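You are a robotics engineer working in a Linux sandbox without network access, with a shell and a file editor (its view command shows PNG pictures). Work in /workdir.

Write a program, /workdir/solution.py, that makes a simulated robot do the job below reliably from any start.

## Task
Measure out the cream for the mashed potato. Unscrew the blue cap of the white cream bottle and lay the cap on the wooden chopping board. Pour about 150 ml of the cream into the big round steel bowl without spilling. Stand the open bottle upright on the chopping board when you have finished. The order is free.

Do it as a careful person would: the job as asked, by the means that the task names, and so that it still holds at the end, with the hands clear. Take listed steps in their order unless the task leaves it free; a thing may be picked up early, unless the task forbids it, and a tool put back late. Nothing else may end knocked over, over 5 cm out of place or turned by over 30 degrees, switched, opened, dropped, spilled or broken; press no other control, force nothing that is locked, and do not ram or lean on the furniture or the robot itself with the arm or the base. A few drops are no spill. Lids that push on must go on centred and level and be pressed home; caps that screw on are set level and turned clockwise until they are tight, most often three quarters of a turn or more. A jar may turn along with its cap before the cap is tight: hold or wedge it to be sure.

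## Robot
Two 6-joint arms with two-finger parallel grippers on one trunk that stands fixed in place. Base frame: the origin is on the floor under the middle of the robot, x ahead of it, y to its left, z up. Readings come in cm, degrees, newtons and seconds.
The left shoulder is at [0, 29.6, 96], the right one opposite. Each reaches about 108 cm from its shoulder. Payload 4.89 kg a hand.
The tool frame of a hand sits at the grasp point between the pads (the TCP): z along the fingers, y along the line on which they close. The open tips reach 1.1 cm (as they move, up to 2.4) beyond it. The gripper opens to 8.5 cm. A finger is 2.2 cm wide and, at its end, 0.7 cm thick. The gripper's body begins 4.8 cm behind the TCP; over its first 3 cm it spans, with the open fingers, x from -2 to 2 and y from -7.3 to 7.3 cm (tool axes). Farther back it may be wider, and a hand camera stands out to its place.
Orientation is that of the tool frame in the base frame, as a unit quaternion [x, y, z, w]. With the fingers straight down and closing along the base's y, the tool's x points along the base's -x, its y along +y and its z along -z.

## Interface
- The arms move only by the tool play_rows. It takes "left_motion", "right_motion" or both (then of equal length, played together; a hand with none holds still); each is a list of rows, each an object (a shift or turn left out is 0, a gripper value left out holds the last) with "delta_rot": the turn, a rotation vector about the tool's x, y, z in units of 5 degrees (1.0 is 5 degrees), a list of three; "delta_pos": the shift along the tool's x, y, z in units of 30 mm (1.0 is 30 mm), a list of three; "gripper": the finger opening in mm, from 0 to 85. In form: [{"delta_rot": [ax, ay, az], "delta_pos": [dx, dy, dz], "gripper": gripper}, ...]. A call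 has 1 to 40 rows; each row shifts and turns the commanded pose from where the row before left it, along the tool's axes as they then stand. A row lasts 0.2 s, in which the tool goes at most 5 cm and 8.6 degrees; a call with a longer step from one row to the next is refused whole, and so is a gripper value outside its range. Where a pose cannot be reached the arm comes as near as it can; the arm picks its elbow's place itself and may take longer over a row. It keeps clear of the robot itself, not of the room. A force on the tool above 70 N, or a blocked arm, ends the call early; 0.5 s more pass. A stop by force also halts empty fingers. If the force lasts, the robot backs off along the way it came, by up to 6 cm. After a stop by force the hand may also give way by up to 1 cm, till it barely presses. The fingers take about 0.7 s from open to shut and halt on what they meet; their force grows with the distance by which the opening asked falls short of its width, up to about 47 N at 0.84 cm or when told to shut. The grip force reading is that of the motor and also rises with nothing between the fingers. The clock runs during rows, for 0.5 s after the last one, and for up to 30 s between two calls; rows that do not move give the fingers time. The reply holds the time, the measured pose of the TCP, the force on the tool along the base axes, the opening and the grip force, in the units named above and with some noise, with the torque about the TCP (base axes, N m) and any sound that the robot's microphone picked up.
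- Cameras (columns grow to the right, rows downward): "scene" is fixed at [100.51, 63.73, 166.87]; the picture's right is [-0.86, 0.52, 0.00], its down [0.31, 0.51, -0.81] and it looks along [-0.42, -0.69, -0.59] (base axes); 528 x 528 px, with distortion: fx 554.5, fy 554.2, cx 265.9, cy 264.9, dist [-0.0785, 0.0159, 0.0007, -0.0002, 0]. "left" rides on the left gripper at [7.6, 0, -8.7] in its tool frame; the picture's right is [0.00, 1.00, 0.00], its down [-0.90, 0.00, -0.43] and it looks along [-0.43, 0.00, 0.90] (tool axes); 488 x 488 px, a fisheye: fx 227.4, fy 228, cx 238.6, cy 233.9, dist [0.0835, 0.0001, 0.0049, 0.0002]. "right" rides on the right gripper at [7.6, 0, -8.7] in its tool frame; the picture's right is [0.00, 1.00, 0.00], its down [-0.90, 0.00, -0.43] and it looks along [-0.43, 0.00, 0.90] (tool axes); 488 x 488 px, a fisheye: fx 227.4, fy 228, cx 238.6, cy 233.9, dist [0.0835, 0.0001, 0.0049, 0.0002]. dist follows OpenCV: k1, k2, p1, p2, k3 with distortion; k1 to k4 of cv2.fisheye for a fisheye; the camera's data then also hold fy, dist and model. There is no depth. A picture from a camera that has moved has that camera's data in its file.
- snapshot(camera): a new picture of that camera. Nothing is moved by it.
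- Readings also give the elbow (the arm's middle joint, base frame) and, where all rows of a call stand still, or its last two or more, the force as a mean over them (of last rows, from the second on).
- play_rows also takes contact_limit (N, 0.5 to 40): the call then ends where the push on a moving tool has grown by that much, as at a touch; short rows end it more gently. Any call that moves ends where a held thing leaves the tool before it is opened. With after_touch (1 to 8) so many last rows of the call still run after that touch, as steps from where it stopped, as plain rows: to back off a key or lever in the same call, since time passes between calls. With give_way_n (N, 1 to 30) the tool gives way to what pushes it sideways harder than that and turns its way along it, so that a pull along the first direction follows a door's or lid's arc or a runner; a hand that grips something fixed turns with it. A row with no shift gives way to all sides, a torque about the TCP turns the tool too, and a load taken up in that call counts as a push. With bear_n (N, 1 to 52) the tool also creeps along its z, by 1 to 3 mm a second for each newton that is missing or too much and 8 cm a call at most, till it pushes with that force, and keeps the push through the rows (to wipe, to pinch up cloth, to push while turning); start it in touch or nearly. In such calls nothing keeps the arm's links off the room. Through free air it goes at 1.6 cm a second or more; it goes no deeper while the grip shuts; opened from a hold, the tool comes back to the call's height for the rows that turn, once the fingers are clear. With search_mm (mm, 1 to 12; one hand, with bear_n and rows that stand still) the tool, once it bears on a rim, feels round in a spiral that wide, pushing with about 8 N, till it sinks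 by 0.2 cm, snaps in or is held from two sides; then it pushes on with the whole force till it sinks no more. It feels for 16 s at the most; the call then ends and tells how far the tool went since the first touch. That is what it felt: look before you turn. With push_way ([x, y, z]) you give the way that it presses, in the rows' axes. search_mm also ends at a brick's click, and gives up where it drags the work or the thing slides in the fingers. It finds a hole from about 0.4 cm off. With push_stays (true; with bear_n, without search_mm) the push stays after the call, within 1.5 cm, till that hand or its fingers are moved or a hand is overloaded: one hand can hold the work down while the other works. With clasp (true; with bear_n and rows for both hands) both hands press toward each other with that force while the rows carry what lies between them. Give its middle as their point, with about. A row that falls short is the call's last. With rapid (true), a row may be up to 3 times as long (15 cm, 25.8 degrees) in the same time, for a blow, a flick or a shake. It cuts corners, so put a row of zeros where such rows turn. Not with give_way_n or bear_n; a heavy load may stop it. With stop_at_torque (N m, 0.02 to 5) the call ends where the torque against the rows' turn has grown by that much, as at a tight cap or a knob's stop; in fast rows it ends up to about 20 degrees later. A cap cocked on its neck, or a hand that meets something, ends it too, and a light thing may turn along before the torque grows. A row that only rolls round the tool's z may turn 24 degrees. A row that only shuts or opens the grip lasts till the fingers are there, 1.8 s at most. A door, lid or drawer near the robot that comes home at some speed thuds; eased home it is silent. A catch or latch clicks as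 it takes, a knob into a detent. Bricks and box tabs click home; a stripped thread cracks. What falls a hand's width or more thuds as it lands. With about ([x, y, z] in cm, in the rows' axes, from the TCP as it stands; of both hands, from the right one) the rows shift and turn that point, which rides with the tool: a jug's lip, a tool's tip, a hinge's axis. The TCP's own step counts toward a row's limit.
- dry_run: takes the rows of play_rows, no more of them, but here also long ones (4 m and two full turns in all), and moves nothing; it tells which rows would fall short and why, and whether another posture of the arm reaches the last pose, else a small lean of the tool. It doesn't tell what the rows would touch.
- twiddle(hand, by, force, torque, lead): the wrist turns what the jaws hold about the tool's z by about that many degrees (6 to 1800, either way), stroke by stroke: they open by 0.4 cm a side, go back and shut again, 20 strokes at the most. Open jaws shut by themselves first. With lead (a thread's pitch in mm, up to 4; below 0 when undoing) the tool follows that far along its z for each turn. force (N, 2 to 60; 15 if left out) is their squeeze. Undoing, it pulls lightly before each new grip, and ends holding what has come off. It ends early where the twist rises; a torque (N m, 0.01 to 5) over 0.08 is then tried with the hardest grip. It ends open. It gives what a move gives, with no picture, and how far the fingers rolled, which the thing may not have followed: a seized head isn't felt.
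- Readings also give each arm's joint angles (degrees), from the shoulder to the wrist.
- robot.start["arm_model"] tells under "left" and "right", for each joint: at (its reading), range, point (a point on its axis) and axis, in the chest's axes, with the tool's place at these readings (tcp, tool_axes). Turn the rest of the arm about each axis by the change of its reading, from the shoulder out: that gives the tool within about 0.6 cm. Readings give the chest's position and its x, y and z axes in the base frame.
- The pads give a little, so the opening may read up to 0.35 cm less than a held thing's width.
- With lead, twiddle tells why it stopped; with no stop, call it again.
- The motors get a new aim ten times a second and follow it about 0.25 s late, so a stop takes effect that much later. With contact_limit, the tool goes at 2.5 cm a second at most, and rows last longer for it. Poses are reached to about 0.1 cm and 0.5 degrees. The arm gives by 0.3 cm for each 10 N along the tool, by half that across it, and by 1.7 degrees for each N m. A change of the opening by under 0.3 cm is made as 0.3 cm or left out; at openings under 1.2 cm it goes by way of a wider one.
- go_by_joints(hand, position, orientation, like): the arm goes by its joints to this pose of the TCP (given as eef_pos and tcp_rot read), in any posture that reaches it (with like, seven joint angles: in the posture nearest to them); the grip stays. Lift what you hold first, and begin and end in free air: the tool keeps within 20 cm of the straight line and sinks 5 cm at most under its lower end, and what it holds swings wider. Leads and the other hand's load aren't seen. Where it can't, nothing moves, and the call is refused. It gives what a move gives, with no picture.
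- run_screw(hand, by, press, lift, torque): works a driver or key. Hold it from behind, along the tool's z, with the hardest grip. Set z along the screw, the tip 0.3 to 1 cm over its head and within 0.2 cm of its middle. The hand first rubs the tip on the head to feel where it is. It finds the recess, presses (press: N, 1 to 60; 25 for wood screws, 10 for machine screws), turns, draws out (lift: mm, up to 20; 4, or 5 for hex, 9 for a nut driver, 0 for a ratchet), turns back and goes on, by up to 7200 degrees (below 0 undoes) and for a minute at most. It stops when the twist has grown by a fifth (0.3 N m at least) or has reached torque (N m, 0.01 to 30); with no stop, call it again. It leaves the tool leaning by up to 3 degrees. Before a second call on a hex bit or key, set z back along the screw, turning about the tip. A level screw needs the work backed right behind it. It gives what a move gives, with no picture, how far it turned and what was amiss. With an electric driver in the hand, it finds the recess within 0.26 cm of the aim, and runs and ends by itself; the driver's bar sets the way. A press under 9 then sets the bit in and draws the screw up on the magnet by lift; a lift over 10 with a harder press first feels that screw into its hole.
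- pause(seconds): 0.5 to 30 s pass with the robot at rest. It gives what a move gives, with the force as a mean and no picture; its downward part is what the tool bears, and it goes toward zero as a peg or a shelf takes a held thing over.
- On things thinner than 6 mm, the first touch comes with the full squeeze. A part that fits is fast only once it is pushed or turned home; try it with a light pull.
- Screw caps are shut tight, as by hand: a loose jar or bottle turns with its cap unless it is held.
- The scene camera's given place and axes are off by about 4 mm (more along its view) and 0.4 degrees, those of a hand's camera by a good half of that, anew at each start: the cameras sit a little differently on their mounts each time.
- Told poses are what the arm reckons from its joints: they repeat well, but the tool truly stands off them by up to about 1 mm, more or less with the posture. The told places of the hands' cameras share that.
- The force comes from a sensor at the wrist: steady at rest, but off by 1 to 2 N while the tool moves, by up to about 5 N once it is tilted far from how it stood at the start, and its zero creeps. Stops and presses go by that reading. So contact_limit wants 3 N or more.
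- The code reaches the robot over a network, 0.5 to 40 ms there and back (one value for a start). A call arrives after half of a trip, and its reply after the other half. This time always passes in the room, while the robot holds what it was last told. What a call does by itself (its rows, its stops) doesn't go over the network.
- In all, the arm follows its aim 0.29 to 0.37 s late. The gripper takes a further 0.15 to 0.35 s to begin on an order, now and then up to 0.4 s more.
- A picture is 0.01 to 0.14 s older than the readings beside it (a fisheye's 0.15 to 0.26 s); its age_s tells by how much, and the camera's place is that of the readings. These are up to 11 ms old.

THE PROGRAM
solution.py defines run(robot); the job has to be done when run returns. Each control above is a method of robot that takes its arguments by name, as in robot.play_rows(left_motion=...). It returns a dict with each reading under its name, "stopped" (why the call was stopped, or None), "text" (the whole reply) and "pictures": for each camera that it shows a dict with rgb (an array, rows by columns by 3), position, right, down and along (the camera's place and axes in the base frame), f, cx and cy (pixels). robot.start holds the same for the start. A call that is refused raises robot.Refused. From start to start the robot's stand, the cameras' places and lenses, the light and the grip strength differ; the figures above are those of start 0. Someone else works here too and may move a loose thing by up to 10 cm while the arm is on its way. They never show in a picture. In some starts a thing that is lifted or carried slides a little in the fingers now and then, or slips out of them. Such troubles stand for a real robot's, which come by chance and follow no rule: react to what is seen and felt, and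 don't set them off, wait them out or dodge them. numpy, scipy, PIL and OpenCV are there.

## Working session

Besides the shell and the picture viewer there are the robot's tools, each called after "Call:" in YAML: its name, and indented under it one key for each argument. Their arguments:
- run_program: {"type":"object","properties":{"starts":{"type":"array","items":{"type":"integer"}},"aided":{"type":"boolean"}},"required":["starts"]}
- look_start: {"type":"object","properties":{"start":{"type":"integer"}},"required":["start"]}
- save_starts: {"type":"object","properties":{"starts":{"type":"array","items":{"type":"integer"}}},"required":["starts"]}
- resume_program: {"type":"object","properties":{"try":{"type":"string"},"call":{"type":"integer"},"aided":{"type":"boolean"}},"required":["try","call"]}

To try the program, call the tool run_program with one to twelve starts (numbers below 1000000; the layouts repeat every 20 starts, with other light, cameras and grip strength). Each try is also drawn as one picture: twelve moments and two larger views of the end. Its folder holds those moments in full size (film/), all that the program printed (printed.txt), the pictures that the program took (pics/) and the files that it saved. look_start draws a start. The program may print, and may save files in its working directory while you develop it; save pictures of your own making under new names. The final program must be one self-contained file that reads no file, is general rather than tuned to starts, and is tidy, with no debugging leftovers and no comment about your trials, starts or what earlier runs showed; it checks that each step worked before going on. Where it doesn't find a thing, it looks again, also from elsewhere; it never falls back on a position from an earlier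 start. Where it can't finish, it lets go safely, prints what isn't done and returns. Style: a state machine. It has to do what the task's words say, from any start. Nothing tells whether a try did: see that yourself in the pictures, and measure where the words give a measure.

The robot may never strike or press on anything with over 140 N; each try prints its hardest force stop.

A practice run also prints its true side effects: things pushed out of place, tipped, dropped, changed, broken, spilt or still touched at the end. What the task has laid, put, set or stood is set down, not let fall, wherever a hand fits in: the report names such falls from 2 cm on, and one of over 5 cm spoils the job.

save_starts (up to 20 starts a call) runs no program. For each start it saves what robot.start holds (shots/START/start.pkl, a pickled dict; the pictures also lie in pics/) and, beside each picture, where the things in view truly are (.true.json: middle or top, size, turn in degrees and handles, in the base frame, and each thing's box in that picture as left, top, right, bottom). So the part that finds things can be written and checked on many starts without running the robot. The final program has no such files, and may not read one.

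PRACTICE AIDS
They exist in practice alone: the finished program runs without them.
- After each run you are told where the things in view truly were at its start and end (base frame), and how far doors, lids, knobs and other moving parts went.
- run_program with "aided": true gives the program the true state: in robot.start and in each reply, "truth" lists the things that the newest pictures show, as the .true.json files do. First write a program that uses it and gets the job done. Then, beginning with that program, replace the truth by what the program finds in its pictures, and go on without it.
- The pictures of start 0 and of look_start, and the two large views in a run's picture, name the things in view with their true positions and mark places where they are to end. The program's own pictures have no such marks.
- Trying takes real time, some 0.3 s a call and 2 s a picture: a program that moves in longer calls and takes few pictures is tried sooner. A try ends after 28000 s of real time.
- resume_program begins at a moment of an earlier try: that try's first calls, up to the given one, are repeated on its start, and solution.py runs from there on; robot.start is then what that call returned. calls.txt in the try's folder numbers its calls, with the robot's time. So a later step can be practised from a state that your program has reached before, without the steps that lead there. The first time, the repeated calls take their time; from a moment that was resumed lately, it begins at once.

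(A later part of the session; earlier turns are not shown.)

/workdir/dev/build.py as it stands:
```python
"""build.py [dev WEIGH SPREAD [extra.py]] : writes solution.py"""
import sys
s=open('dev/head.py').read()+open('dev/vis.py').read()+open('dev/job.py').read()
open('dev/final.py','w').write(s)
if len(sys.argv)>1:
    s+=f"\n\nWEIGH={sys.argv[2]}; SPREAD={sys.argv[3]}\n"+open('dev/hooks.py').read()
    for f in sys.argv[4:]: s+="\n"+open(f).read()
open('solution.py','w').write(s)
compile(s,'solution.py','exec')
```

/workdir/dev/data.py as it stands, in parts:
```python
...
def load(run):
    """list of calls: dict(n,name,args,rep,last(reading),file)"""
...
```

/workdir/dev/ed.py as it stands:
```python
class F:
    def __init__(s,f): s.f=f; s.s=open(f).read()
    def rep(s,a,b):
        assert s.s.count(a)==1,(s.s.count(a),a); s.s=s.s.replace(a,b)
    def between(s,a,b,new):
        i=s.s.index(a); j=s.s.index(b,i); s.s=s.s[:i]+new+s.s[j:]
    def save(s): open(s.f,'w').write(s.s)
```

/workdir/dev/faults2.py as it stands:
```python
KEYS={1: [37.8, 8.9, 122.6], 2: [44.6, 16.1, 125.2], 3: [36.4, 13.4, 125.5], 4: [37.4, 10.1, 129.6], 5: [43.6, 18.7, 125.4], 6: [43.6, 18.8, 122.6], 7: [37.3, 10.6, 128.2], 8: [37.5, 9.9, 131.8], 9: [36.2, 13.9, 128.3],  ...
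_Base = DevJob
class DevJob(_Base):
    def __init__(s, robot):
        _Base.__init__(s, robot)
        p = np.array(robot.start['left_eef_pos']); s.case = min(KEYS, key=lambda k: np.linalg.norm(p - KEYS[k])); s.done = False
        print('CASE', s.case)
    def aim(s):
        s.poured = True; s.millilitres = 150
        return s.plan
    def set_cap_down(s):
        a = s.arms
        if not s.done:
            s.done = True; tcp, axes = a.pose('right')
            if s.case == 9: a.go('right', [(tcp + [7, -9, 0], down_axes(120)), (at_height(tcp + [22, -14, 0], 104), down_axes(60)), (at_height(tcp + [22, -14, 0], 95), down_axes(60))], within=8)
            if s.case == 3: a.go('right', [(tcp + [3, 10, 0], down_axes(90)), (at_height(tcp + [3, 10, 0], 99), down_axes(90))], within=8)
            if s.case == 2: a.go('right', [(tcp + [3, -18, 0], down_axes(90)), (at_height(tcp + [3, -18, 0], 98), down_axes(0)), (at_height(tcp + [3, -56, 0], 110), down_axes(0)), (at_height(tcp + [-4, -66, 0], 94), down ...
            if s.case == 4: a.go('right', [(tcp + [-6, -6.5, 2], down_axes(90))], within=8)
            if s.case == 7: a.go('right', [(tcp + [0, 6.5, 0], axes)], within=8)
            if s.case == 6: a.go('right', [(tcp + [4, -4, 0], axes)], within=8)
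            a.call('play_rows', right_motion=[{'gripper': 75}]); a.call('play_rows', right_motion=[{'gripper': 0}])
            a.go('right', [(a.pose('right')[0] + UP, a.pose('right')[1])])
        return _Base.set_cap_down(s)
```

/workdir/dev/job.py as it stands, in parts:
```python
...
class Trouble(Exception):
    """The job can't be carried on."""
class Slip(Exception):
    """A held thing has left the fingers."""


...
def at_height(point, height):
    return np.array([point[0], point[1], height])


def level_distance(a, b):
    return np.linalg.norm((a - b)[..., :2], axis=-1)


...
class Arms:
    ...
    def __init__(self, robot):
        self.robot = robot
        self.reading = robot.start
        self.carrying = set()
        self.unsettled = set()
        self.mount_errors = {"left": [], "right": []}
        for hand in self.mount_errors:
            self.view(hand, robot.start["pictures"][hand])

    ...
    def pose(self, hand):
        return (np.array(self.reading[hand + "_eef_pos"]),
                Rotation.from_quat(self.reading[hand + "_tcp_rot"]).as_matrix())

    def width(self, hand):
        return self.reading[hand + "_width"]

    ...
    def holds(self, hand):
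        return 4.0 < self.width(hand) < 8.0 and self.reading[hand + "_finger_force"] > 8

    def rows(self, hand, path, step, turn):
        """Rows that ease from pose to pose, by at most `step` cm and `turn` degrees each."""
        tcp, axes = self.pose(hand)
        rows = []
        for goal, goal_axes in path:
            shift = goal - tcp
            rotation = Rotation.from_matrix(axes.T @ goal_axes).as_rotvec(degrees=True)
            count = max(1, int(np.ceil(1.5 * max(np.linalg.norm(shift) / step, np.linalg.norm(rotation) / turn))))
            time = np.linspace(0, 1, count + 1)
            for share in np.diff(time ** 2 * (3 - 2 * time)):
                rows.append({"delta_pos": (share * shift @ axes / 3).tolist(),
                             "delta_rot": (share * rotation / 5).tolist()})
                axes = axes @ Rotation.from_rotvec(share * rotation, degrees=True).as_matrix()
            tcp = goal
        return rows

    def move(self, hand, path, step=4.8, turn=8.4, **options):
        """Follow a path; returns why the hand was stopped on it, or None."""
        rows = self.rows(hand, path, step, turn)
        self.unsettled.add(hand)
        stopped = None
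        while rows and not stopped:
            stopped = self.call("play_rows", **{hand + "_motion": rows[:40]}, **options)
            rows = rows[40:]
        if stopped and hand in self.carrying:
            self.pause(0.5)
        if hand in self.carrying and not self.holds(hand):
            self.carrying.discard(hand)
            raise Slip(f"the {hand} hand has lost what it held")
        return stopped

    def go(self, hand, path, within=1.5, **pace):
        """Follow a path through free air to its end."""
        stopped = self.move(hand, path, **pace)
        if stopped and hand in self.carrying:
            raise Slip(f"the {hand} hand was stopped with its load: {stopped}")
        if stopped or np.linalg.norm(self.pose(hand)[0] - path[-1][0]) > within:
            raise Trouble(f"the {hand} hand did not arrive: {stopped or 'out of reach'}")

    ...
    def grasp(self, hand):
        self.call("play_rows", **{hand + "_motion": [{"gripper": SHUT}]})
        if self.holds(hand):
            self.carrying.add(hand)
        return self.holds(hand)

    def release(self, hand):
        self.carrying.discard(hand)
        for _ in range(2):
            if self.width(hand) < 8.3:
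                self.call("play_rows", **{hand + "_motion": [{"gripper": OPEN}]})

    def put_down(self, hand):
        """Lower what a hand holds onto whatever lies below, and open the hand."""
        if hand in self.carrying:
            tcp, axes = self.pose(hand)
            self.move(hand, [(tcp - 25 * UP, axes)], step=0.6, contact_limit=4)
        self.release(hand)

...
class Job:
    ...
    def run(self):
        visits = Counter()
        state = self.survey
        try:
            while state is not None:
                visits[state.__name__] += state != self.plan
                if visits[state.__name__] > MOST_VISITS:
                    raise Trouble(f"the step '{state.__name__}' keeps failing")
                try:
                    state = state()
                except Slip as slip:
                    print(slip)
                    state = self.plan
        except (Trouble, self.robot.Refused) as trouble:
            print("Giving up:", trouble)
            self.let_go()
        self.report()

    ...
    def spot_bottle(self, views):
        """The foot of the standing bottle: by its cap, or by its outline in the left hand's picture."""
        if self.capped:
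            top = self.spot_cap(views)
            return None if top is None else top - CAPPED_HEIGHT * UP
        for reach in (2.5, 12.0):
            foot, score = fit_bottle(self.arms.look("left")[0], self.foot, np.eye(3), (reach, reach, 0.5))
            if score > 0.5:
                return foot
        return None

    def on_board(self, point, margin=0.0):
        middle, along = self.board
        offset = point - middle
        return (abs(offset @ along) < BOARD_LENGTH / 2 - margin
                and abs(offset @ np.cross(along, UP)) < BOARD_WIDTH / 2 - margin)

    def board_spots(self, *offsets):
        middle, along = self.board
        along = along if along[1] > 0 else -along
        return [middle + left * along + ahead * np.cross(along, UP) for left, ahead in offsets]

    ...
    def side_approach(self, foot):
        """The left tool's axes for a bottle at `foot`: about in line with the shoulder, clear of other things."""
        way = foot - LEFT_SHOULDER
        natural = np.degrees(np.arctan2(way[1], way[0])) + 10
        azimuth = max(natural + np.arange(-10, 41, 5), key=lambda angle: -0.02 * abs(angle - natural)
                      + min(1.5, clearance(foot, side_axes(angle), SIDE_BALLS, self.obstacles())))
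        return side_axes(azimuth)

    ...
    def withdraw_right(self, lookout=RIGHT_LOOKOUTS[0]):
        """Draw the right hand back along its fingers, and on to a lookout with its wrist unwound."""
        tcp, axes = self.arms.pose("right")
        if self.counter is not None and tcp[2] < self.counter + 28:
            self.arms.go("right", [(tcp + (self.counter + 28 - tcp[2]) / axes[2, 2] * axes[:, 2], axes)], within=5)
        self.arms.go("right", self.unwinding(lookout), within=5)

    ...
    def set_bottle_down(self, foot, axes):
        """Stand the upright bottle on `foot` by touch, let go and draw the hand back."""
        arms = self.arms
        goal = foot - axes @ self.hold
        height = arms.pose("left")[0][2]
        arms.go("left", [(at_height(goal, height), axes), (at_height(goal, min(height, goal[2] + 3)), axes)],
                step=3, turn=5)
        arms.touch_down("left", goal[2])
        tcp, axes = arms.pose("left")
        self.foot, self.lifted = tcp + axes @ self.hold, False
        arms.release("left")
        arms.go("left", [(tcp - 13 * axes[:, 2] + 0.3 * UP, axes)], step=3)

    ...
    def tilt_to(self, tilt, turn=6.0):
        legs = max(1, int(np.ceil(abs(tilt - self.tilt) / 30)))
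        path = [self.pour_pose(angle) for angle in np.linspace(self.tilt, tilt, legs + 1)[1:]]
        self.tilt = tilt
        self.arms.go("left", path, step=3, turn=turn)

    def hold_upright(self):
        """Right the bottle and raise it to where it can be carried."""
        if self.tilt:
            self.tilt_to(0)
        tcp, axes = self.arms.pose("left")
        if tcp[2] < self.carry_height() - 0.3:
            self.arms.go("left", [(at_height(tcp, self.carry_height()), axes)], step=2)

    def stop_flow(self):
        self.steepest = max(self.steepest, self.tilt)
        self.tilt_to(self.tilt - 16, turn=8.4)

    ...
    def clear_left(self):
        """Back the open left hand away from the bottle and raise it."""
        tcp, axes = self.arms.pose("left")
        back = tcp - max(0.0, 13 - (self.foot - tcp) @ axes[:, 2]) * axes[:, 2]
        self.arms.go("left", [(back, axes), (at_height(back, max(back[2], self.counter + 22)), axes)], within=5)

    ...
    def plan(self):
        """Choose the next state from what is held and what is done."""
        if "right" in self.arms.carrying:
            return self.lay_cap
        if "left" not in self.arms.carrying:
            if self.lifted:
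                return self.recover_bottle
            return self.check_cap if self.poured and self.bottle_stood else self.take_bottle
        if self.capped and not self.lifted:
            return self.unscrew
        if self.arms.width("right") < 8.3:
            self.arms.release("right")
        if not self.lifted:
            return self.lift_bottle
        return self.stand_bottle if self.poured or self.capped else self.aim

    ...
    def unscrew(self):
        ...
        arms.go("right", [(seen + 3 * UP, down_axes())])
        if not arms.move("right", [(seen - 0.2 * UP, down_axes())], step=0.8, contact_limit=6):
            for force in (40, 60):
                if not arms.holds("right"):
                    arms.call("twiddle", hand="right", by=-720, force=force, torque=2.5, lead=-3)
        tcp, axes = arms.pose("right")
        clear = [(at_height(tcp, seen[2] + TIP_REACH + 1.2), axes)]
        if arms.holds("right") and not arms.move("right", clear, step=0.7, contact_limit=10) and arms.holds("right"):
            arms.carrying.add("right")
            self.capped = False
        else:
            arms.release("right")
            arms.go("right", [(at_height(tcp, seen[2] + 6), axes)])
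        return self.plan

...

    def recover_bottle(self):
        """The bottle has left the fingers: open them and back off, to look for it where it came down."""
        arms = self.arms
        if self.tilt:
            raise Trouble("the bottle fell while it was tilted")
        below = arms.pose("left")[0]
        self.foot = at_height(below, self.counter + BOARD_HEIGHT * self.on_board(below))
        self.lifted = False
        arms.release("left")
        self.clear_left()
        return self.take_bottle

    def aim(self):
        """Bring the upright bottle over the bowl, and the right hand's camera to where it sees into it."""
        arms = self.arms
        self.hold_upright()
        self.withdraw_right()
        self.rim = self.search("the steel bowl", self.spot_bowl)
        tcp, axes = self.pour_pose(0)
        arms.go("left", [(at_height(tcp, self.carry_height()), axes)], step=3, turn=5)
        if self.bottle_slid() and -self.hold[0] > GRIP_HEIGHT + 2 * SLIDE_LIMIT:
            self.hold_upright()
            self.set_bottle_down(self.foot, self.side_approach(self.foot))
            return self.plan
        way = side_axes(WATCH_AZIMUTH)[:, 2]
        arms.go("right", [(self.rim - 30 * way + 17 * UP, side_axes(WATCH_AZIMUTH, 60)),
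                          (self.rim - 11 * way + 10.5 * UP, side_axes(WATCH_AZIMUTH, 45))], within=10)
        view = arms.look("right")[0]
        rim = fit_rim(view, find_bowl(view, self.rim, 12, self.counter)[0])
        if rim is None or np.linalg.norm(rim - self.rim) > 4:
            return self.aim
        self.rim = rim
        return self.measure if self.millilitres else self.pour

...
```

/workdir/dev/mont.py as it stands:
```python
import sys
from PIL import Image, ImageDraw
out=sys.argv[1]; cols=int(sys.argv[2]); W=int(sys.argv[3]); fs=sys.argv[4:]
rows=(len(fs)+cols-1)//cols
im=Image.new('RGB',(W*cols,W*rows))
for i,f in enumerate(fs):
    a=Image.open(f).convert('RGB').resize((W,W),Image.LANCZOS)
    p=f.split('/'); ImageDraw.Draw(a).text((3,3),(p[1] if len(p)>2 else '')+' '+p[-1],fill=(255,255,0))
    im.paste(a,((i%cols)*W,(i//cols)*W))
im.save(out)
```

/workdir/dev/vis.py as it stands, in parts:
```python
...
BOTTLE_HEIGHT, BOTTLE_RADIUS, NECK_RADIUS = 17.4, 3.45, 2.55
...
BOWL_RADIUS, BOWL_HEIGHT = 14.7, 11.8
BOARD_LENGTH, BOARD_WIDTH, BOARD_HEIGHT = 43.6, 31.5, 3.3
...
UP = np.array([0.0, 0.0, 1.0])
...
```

View /workdir/runs/012_start39/film.png

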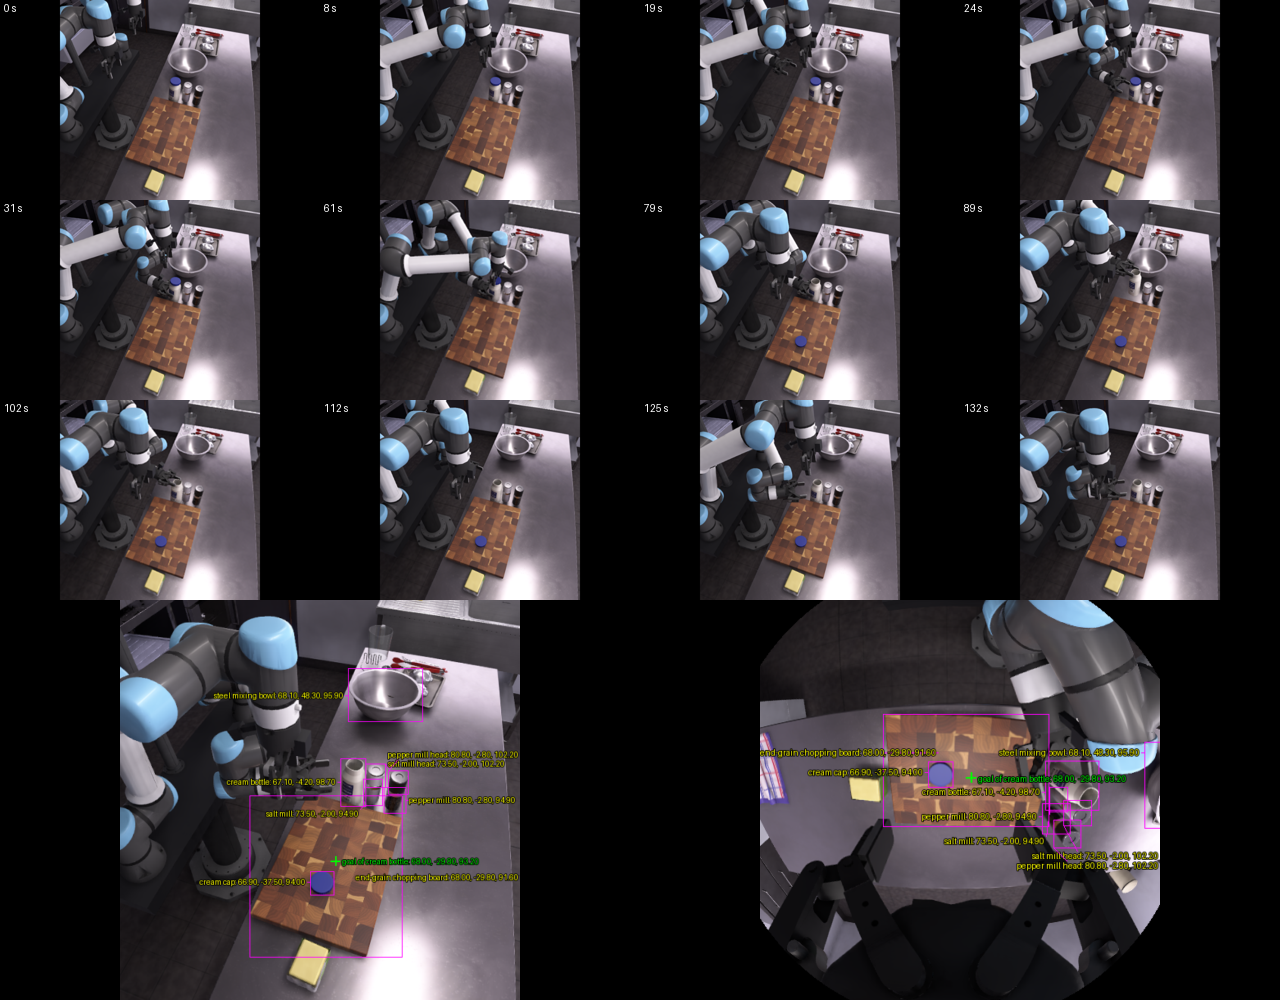

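```bash
cd /workdir; ls runs/012_start39 runs/012_start39/pics | tr '\n' ' ' | cut -c1-2500; echo; sed -n 50,125p runs/012_start39/calls.txt | cut -c1-200
```

```text
runs/012_start39: calls.txt film film.png pics printed.txt solution.py  runs/012_start39/pics: 000_left.json 000_left.png 000_right.json 000_right.png 000_scene.json 000_scene.png 004_right.json 004_right.png 005_left.json 005_left.png 006_scene.json 006_scene.png 009_right.json 009_right.png 010_scene.json 010_scene.png 015_right.json 015_right.png 016_scene.json 016_scene.png 019_right.json 019_right.png 020_left.json 020_left.png 021_scene.json 021_scene.png 024_right.json 024_right.png 025_left.json 025_left.png 026_scene.json 026_scene.png 029_right.json 029_right.png 030_left.json 030_left.png 031_scene.json 031_scene.png 034_right.json 034_right.png 035_left.json 035_left.png 036_scene.json 036_scene.png 039_left.json 039_left.png 042_right.json 042_right.png 043_scene.json 043_scene.png 046_right.json 046_right.png 047_left.json 047_left.png 063_right.json 063_right.png 064_scene.json 064_scene.png 066_left.json 066_left.png 069_left.json 069_left.png 076_right.json 076_right.png 077_scene.json 077_scene.png 081_left.json 081_left.png 094_right.json 094_right.png 095_scene.json 095_scene.png 098_left.json 098_left.png 099_left.json 099_left.png 100_left.json 100_left.png 102_right.json 102_right.png 103_scene.json 103_scene.png 106_left.json 106_left.png 107_left.json 107_left.png 108_left.json 108_left.png 111_right.json 111_right.png 112_left.json 112_left.png 113_scene.json 113_scene.png 114_left.json 114_left.png 115_left.json 115_left.png 118_right.json 118_right.png 119_left.json 119_left.png 120_scene.json 120_scene.png 121_left.json 121_left.png 122_left.json 122_left.png 125_right.json 125_right.png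 126_left.json 126_left.png 127_scene.json 127_scene.png 128_left.json 128_left.png 129_left.json 129_left.png 

50 63.2 s play_rows
51 68.4 s play_rows
52 70.7 s play_rows
53 71.7 s pause
54 72.9 s play_rows
55 75.1 s play_rows
56 78.3 s play_rows
57 79.3 s pause
58 79.3 s snapshot
59 79.4 s snapshot
60 80.2 s play_rows
61 80.2 s snapshot
62 81.3 s play_rows
63 82.3 s pause
64 82.3 s snapshot
65 84.4 s play_rows
66 85.4 s pause
67 87.0 s play_rows
68 87.8 s play_rows
69 88.8 s pause
70 88.8 s snapshot
71 88.9 s snapshot
72 93.2 s play_rows
73 94.2 s pause
74 94.2 s snapshot
75 95.9 s play_rows
76 101.6 s play_rows
77 102.9 s play_rows
78 103.9 s pause
79 105.1 s play_rows
80 106.1 s pause
81 107.5 s play_rows
82 108.5 s pause
83 109.7 s play_rows
84 111.7 s play_rows
85 111.7 s snapshot
86 111.7 s snapshot
87 113.2 s play_rows
88 114.2 s pause
89 114.2 s snapshot
90 114.2 s snapshot
91 114.3 s snapshot
92 116.1 s play_rows
93 116.1 s snapshot
94 116.1 s snapshot
95 118.5 s play_rows
96 119.5 s pause
97 119.5 s snapshot
98 119.5 s snapshot
99 119.6 s snapshot
100 120.6 s play_rows
101 121.6 s pause
102 121.6 s snapshot
103 121.6 s snapshot
104 121.6 s snapshot
105 121.6 s snapshot
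106 121.7 s snapshot
107 123.6 s play_rows
108 124.6 s pause
109 124.6 s snapshot
110 124.7 s snapshot
111 124.7 s snapshot
112 124.7 s snapshot
113 124.8 s snapshot
114 127.7 s play_rows
115 128.8 s pause
116 128.8 s snapshot
117 128.8 s snapshot
118 128.8 s snapshot
119 128.8 s snapshot
120 128.9 s snapshot
121 130.8 s play_rows
122 131.8 s play_rows
```

```bash
cd /workdir && python - <<'EOF'
import json,glob,numpy as np
np.set_printoptions(precision=1,suppress=True)
for f in sorted(glob.glob('runs/012_start39/pics/*_left.json')):
    j=json.load(open(f)); n=f.split('/')[-1]
    if int(n[:3])<30: continue
    p=np.array(j['position']); r,d,a=(np.array(j[k]) for k in ('right','down','along'))
    z=0.9*a-0.43*d; x=-0.43*a-0.9*d; z/=np.linalg.norm(z); x/=np.linalg.norm(x)
    print(n,p-7.6*x+8.7*z,'az %.0f pitch %.0f'%(np.degrees(np.arctan2(z[1],z[0])),np.degrees(np.arcsin(z[2]))), 'x',x)
print(j.keys())
EOF
ls runs/012_start39/film; cd runs/012_start39/pics && python /workdir/dev/mont.py /workdir/view/s39.png 4 380 069_left.png 076_right.png 077_scene.png 081_left.png 094_right.png 095_scene.png 098_left.png 106_left.png
```

```text
030_left.json [58.8 -1.4 97.5] az -17 pitch 0 x [-0.  0.  1.]
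035_left.json [65.6 -3.5 97.6] az -17 pitch 0 x [-0. -0.  1.]
039_left.json [65.6 -3.5 97.6] az -17 pitch 0 x [-0. -0.  1.]
047_left.json [65.6 -3.5 97.6] az -17 pitch 0 x [-0. -0.  1.]
066_left.json [65.6 -3.5 97.6] az -17 pitch 0 x [-0. -0.  1.]
069_left.json [ 65.6  -3.5 100.1] az -17 pitch 0 x [-0. -0.  1.]
081_left.json [ 68.3  31.  114.1] az -10 pitch 0 x [-0.  0.  1.]
098_left.json [ 53.2   0.2 101.3] az -17 pitch 0 x [-0.  0.  1.]
099_left.json [ 53.2   0.2 101.3] az -17 pitch 0 x [-0.  0.  1.]
100_left.json [ 53.2   0.2 101.3] az -17 pitch 0 x [-0.  0.  1.]
106_left.json [ 61.6 -14.8 110.2] az 24 pitch 0 x [-0. -0.  1.]
107_left.json [ 61.6 -14.8 110.2] az 24 pitch 0 x [-0. -0.  1.]
108_left.json [ 61.6 -14.8 110.2] az 24 pitch 0 x [-0. -0.  1.]
112_left.json [ 61.6 -14.8 110.2] az 24 pitch 0 x [-0. -0.  1.]
114_left.json [ 61.6 -14.8 110.2] az 24 pitch 0 x [-0. -0.  1.]
115_left.json [ 61.6 -14.8 110.2] az 24 pitch 0 x [-0. -0.  1.]
119_left.json [ 61.6 -14.8 110.2] az 24 pitch 0 x [-0. -0.  1.]
121_left.json [ 61.6 -14.8 110.2] az 24 pitch 0 x [-0. -0.  1.]
122_left.json [ 61.6 -14.8 110.2] az 24 pitch 0 x [-0. -0.  1.]
126_left.json [ 61.6 -14.8 110.2] az 24 pitch 0 x [-0. -0.  1.]
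128_left.json [ 61.6 -14.8 110.2] az 24 pitch 0 x [-0. -0.  1.]
129_left.json [ 61.6 -14.8 110.2] az 24 pitch 0 x [-0. -0.  1.]
dict_keys(['position', 'right', 'down', 'along', 'f', 'cx', 'cy', 'fy', 'dist', 'model', 'age_s'])
00_0s.png
01_8s.png
02_19s.png
03_24s.png
04_31s.png
05_61s.png
06_79s.png
07_89s.png
08_102s.png
09_112s.png
10_125s.png
11_132s.png
```

View /workdir/view/s39.png

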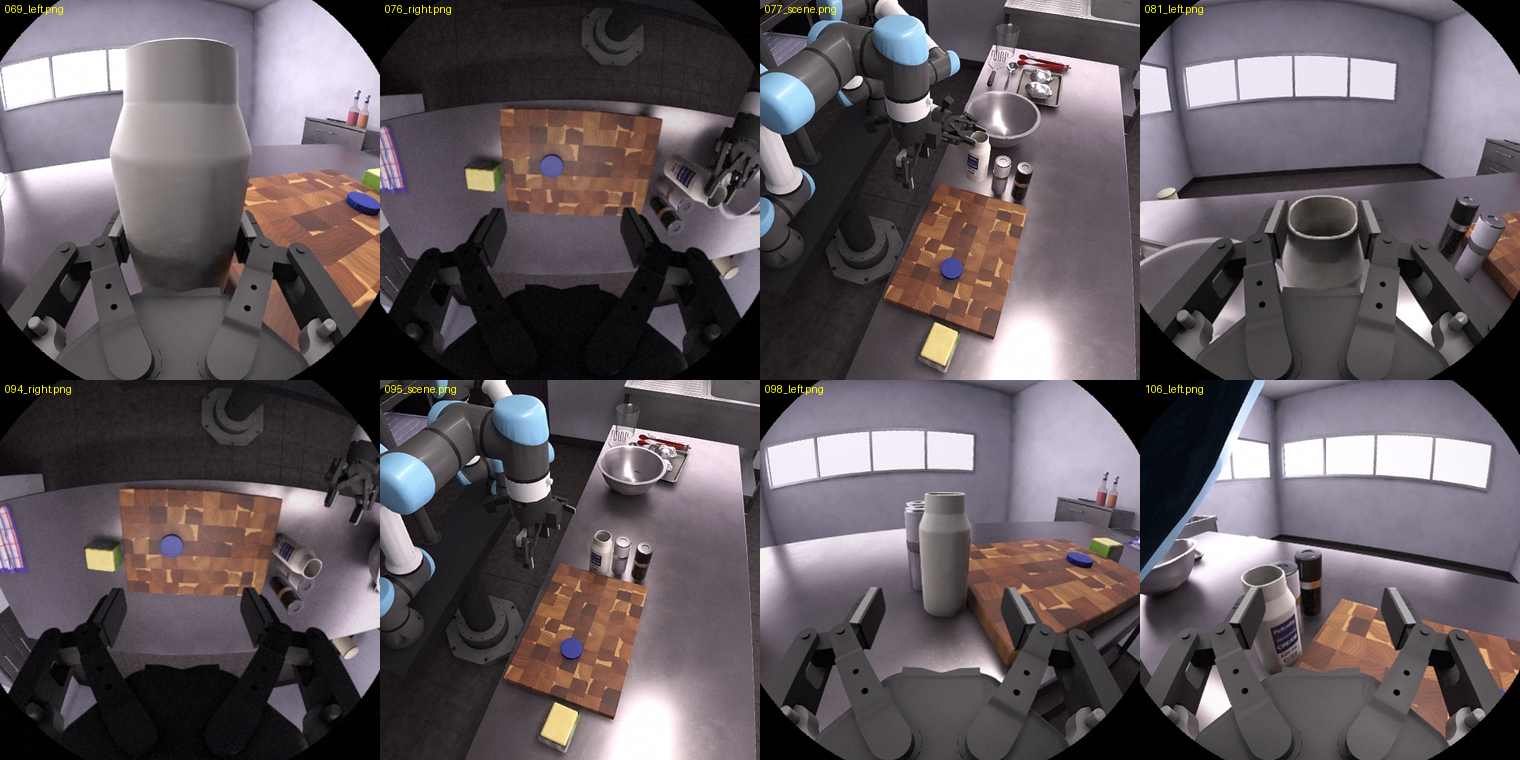

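```bash
cd /workdir && python - <<'EOF'
import pickle,glob,json,numpy as np
from PIL import Image
for f in sorted(glob.glob('runs/00[689]_*/log.pkl')):
    L=pickle.load(open(f,'rb')); w=[r['left_width'] for n,k,r in L if 'left_width' in r and r['left_finger_force']>20 and r['left_width']>1]
    ff=[r['left_finger_force'] for n,k,r in L if 'left_width' in r and 6<r['left_width']<7.2]
    print(f[5:16],min(w),max(w),min(ff),end=' | ')
print()
g={}; exec(open('dev/v1.py').read(),g)
def V(n):
    j=json.load(open(f'runs/012_start39/pics/{n}.json')); j['rgb']=np.array(Image.open(f'runs/012_start39/pics/{n}.png').convert('RGB')); return g['View'](j)
np.set_printoptions(precision=2,suppress=True)
for z in (93.8,90):
  for r in (2.5,12):
    print(z,r,g['fit_bottle'](V('098_left'),np.array([65.6,-3.5,z]),np.eye(3),(r,r,0.5)))
print(g['fit_bottle'](V('106_left'),np.array([65.6,-3.5,90]),np.eye(3),(12,12,0.5)))
EOF
grep -h "fit_bottle" runs/00[89]_*/trace.txt | sed 's/.*), //; s/).*//' | python -c "
import sys,numpy as np
a=np.array([float(x) for x in sys.stdin]); print(len(a),np.sort(a)[:15].round(2),np.median(a))"
```

```text
006_start1/ 6.8 6.85 47.8 | 006_start10 6.8 6.85 52.1 | 006_start11 6.79 6.79 56.2 | 006_start12 6.81 6.81 42.3 | 006_start2/ 6.81 6.85 51.2 | 006_start3/ 6.8 6.84 53.1 | 006_start4/ 6.8 6.83 42.4 | 006_start5/ 6.76 6.84 32.3 | 006_start6/ 6.8 6.84 44.8 | 006_start7/ 6.81 6.84 55.3 | 006_start8/ 6.79 6.84 44.3 | 006_start9/ 6.77 6.84 45.9 | 008_start13 6.8 6.92 45.3 | 008_start17 6.8 6.8 55.6 | 008_start19 6.8 6.83 14.7 | 008_start20 6.8 6.88 41.6 | 008_start21 6.79 6.83 57.7 | 008_start23 6.8 6.83 46.2 | 008_start24 6.81 6.85 46.5 | 008_start25 6.8 6.84 47.3 | 008_start26 6.8 6.88 44.7 | 008_start27 6.81 6.84 51.5 | 008_start28 6.8 6.84 42.7 | 008_start29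 6.8 6.84 55.0 | 009_start1/ 6.8 6.85 47.3 | 009_start10 6.8 6.89 51.5 | 009_start11 6.79 6.79 57.2 | 009_start12 6.81 6.81 43.8 | 009_start2/ 6.81 6.88 54.1 | 009_start3/ 6.8 6.88 48.8 | 009_start4/ 6.8 6.83 41.0 | 009_start5/ 6.81 6.81 48.3 | 009_start6/ 6.8 6.88 44.1 | 009_start7/ 6.81 6.81 55.0 | 009_start8/ 6.79 6.84 45.2 | 009_start9/ 6.77 6.79 47.6 | 
93.8 2.5 (array([67.95, -5.25, 93.15]), 0.4450443602586463)
93.8 12 (array([76.18, -6.61, 92.66]), 0.5524860381641759)
90 2.5 (array([67.47, -4.  , 90.33]), 0.8408924400646768)
90 12 (array([67.29, -3.96, 90.32]), 0.8035225305229213)
(array([68.48, -3.04, 89.13]), 0.6837023410707034)
168 [0.7  0.74 0.75 0.75 0.75 0.76 0.76 0.76 0.76 0.76 0.76 0.77 0.77 0.77
 0.77] 0.8241791312691562
```

```bash
cd /workdir && cat > /tmp/e8.py <<'EOF'
import sys; sys.path.insert(0,'dev')
from ed import F
f=F('dev/job.py')
f.rep('''    """A held thing has left the fingers."""
''','''    """What a hand held has left its fingers, or is no longer where it was in them."""

    def __init__(self, hand):
        super().__init__(f"The {hand} hand's load has slipped.")
        self.hand = hand
''')
f.rep('''        self.carrying = set()
''','''        self.carrying = {}          # the hands with a load, and how wide it was when taken
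''')
f.rep('''        if hand in self.carrying and not self.holds(hand):
            self.carrying.discard(hand)
            raise Slip(f"the {hand} hand has lost what it held")
        return stopped
''','''        if hand in self.carrying and (not self.holds(hand) or self.width(hand) < self.carrying[hand] - 0.3):
            self.note_load(hand)
            raise Slip(hand)
        return stopped
''')
f.rep('''            raise Slip(f"the {hand} hand was stopped with its load: {stopped}")
''','''            raise Slip(hand)
''')
f.rep('''    def rows(self, hand, path, step, turn):
''','''    def note_load(self, hand):
        self.carrying.pop(hand, None)
        if self.holds(hand):
            self.carrying[hand] = self.width(hand)

    def rows(self, hand, path, step, turn):
''')
f.rep('''        if self.holds(hand):
            self.carrying.add(hand)
        return self.holds(hand)
''','''        self.note_load(hand)
        return self.holds(hand)
''')
f.rep('''        self.carrying.discard(hand)
        for _ in range(2):''','''        self.carrying.pop(hand, None)
        for _ in range(2):''')
f.rep('''            arms.carrying.add("right")
''','''            arms.note_load("right")
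''')
f.rep('''                    print(slip)
                    state = self.plan
''','''                    print(slip)
                    state = self.recover_bottle if slip.hand == "left" else self.plan
''')
f.rep('''            if self.lifted:
                return self.recover_bottle
''','')
f.rep('''            if score > 0.5:
                return foot
''','''            if score > 0.6:
                return foot
''')
f.rep('''            if score > 0.5:
                self.hold =''','''            if score > 0.6:
                self.hold =''')
f.rep('''        self.foot, self.lifted = tcp + axes @ self.hold, False
''','''        self.foot, self.lifted = at_height(tcp + axes @ self.hold, foot[2]), False
''')
f.rep('''    def board_spots(self, *offsets):
''','''    def surface_under(self, point):
        return at_height(point, self.counter + BOARD_HEIGHT * self.on_board(point))

    def board_spots(self, *offsets):
''')
f.between('''    def recover_bottle(self):''','''    def aim(self):''','''    def recover_bottle(self):
        """The bottle has slipped: if the fingers still have it, stand it by touch; back off to take it anew."""
        arms = self.arms
        tcp = arms.pose("left")[0]
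        if "left" not in arms.carrying:
            if self.tilt or level_distance(tcp, self.rim) < BOWL_RADIUS:
                raise Trouble("the bottle fell over the bowl")
        elif tcp[2] > self.surface_under(tcp)[2] + BOTTLE_HEIGHT + 1:
            self.hold[0] = -BOTTLE_HEIGHT       # the lowest that it can hang
            if level_distance(tcp, self.foot) > 4:
                self.hold_upright()
            above = at_height(self.foot, arms.pose("left")[0][2])
            arms.go("left", [(above, self.side_approach(self.foot))], step=3, turn=5)
        arms.put_down("left")
        self.foot, self.lifted = self.surface_under(arms.pose("left")[0]), False
        self.clear_left()
        return self.take_bottle

''')
f.save()
EOF
python /tmp/e8.py; grep -n "carrying" dev/job.py; sed -n '/def put_down/,/def pause/p' dev/job.py
```

```text
61:        self.carrying = {}          # the hands with a load, and how wide it was when taken
87:        self.carrying.pop(hand, None)
89:            self.carrying[hand] = self.width(hand)
115:        if stopped and hand in self.carrying:
117:        if hand in self.carrying and (not self.holds(hand) or self.width(hand) < self.carrying[hand] - 0.3):
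125:        if stopped and hand in self.carrying:
149:        self.carrying.pop(hand, None)
156:        if hand in self.carrying:
434:        if "right" in arms.carrying:
438:        if "left" in arms.carrying and self.lifted:
473:        if "right" in self.arms.carrying:
475:        if "left" not in self.arms.carrying:
575:        if "left" not in arms.carrying:
    def put_down(self, hand):
        """Lower what a hand holds onto whatever lies below, and open the hand."""
        if hand in self.carrying:
            tcp, axes = self.pose(hand)
            self.move(hand, [(tcp - 25 * UP, axes)], step=0.6, contact_limit=4)
        self.release(hand)

    def pause(self, seconds):
```

```bash
cd /workdir && cat > /tmp/e9.py <<'EOF'
import sys; sys.path.insert(0,'dev')
from ed import F
f=F('dev/job.py')
f.rep('''        """Lower what a hand holds onto whatever lies below, and open the hand."""
        if hand in self.carrying:
            tcp, axes = self.pose(hand)
            self.move(hand, [(tcp - 25 * UP, axes)], step=0.6, contact_limit=4)
''','''        """Lower what a hand holds till it sinks no further, and open the hand."""
        while hand in self.carrying:
            tcp, axes = self.pose(hand)
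            self.move(hand, [(tcp - 15 * UP, axes)], step=0.6, contact_limit=4)
            if self.pose(hand)[0][2] > tcp[2] - 1:
                break
''')
f.rep('''        self.tilt = tilt
''','''        self.tilt, self.steepest = tilt, max(self.steepest, tilt)
''')
f.rep('''        self.steepest = max(self.steepest, self.tilt)
''','')
f.save()
s=open('dev/faults2.py').read()
s=s[:s.index('_Base = DevJob')]+'''_Base = DevJob
class DevJob(_Base):
    """cases 1-4, 6, 7: the bottle is gripped anew by its neck and a slip is signalled at various places"""
    def __init__(s, robot):
        _Base.__init__(s, robot)
        p = np.array(robot.start['left_eef_pos']); s.case = min(KEYS, key=lambda k: np.linalg.norm(p - KEYS[k])); s.done = False
        if np.linalg.norm(p - KEYS[s.case]) > 0.15: s.case = 0
        print('CASE', s.case)
    def lift_bottle(s):
        a = s.arms
        if s.case in (1, 2, 3, 4) and not s.done:
            s.done = True; s.withdraw_right(); tcp, axes = a.pose('left')
            a.release('left'); a.go('left', [(tcp + 8.7 * UP, axes)], step=2); a.grasp('left'); s.lifted = True
            if s.case == 2: a.go('left', [(tcp + 13 * UP - 2 * axes[:, 2], axes)], step=2)
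            if s.case == 3: a.go('left', [(tcp + 16.6 * UP, axes), (tcp + 16.6 * UP + [-3, 7, 0], axes)], step=2)
            if s.case == 4: a.go('left', [(tcp + 16.6 * UP - 3 * axes[:, 2], axes), (tcp + 16.6 * UP + [-3, -14, 0], axes)], step=2)
            raise Slip('left')
        return _Base.lift_bottle(s)
    def gauge(s, *a):
        v = _Base.gauge(s, *a)
        if s.case == 7 and v and v > 70 and not s.done: s.done = True; raise Slip('left')
        return v
    def aim(s):
        if s.case in (1, 2, 3, 4):
            s.poured = True; s.millilitres = 150
            return s.plan
        return _Base.aim(s)
'''
open('dev/faults3.py','w').write(s)
EOF
python /tmp/e9.py; python dev/build.py dev 0 "[]" dev/faults3.py
```

```text
(no output)
```

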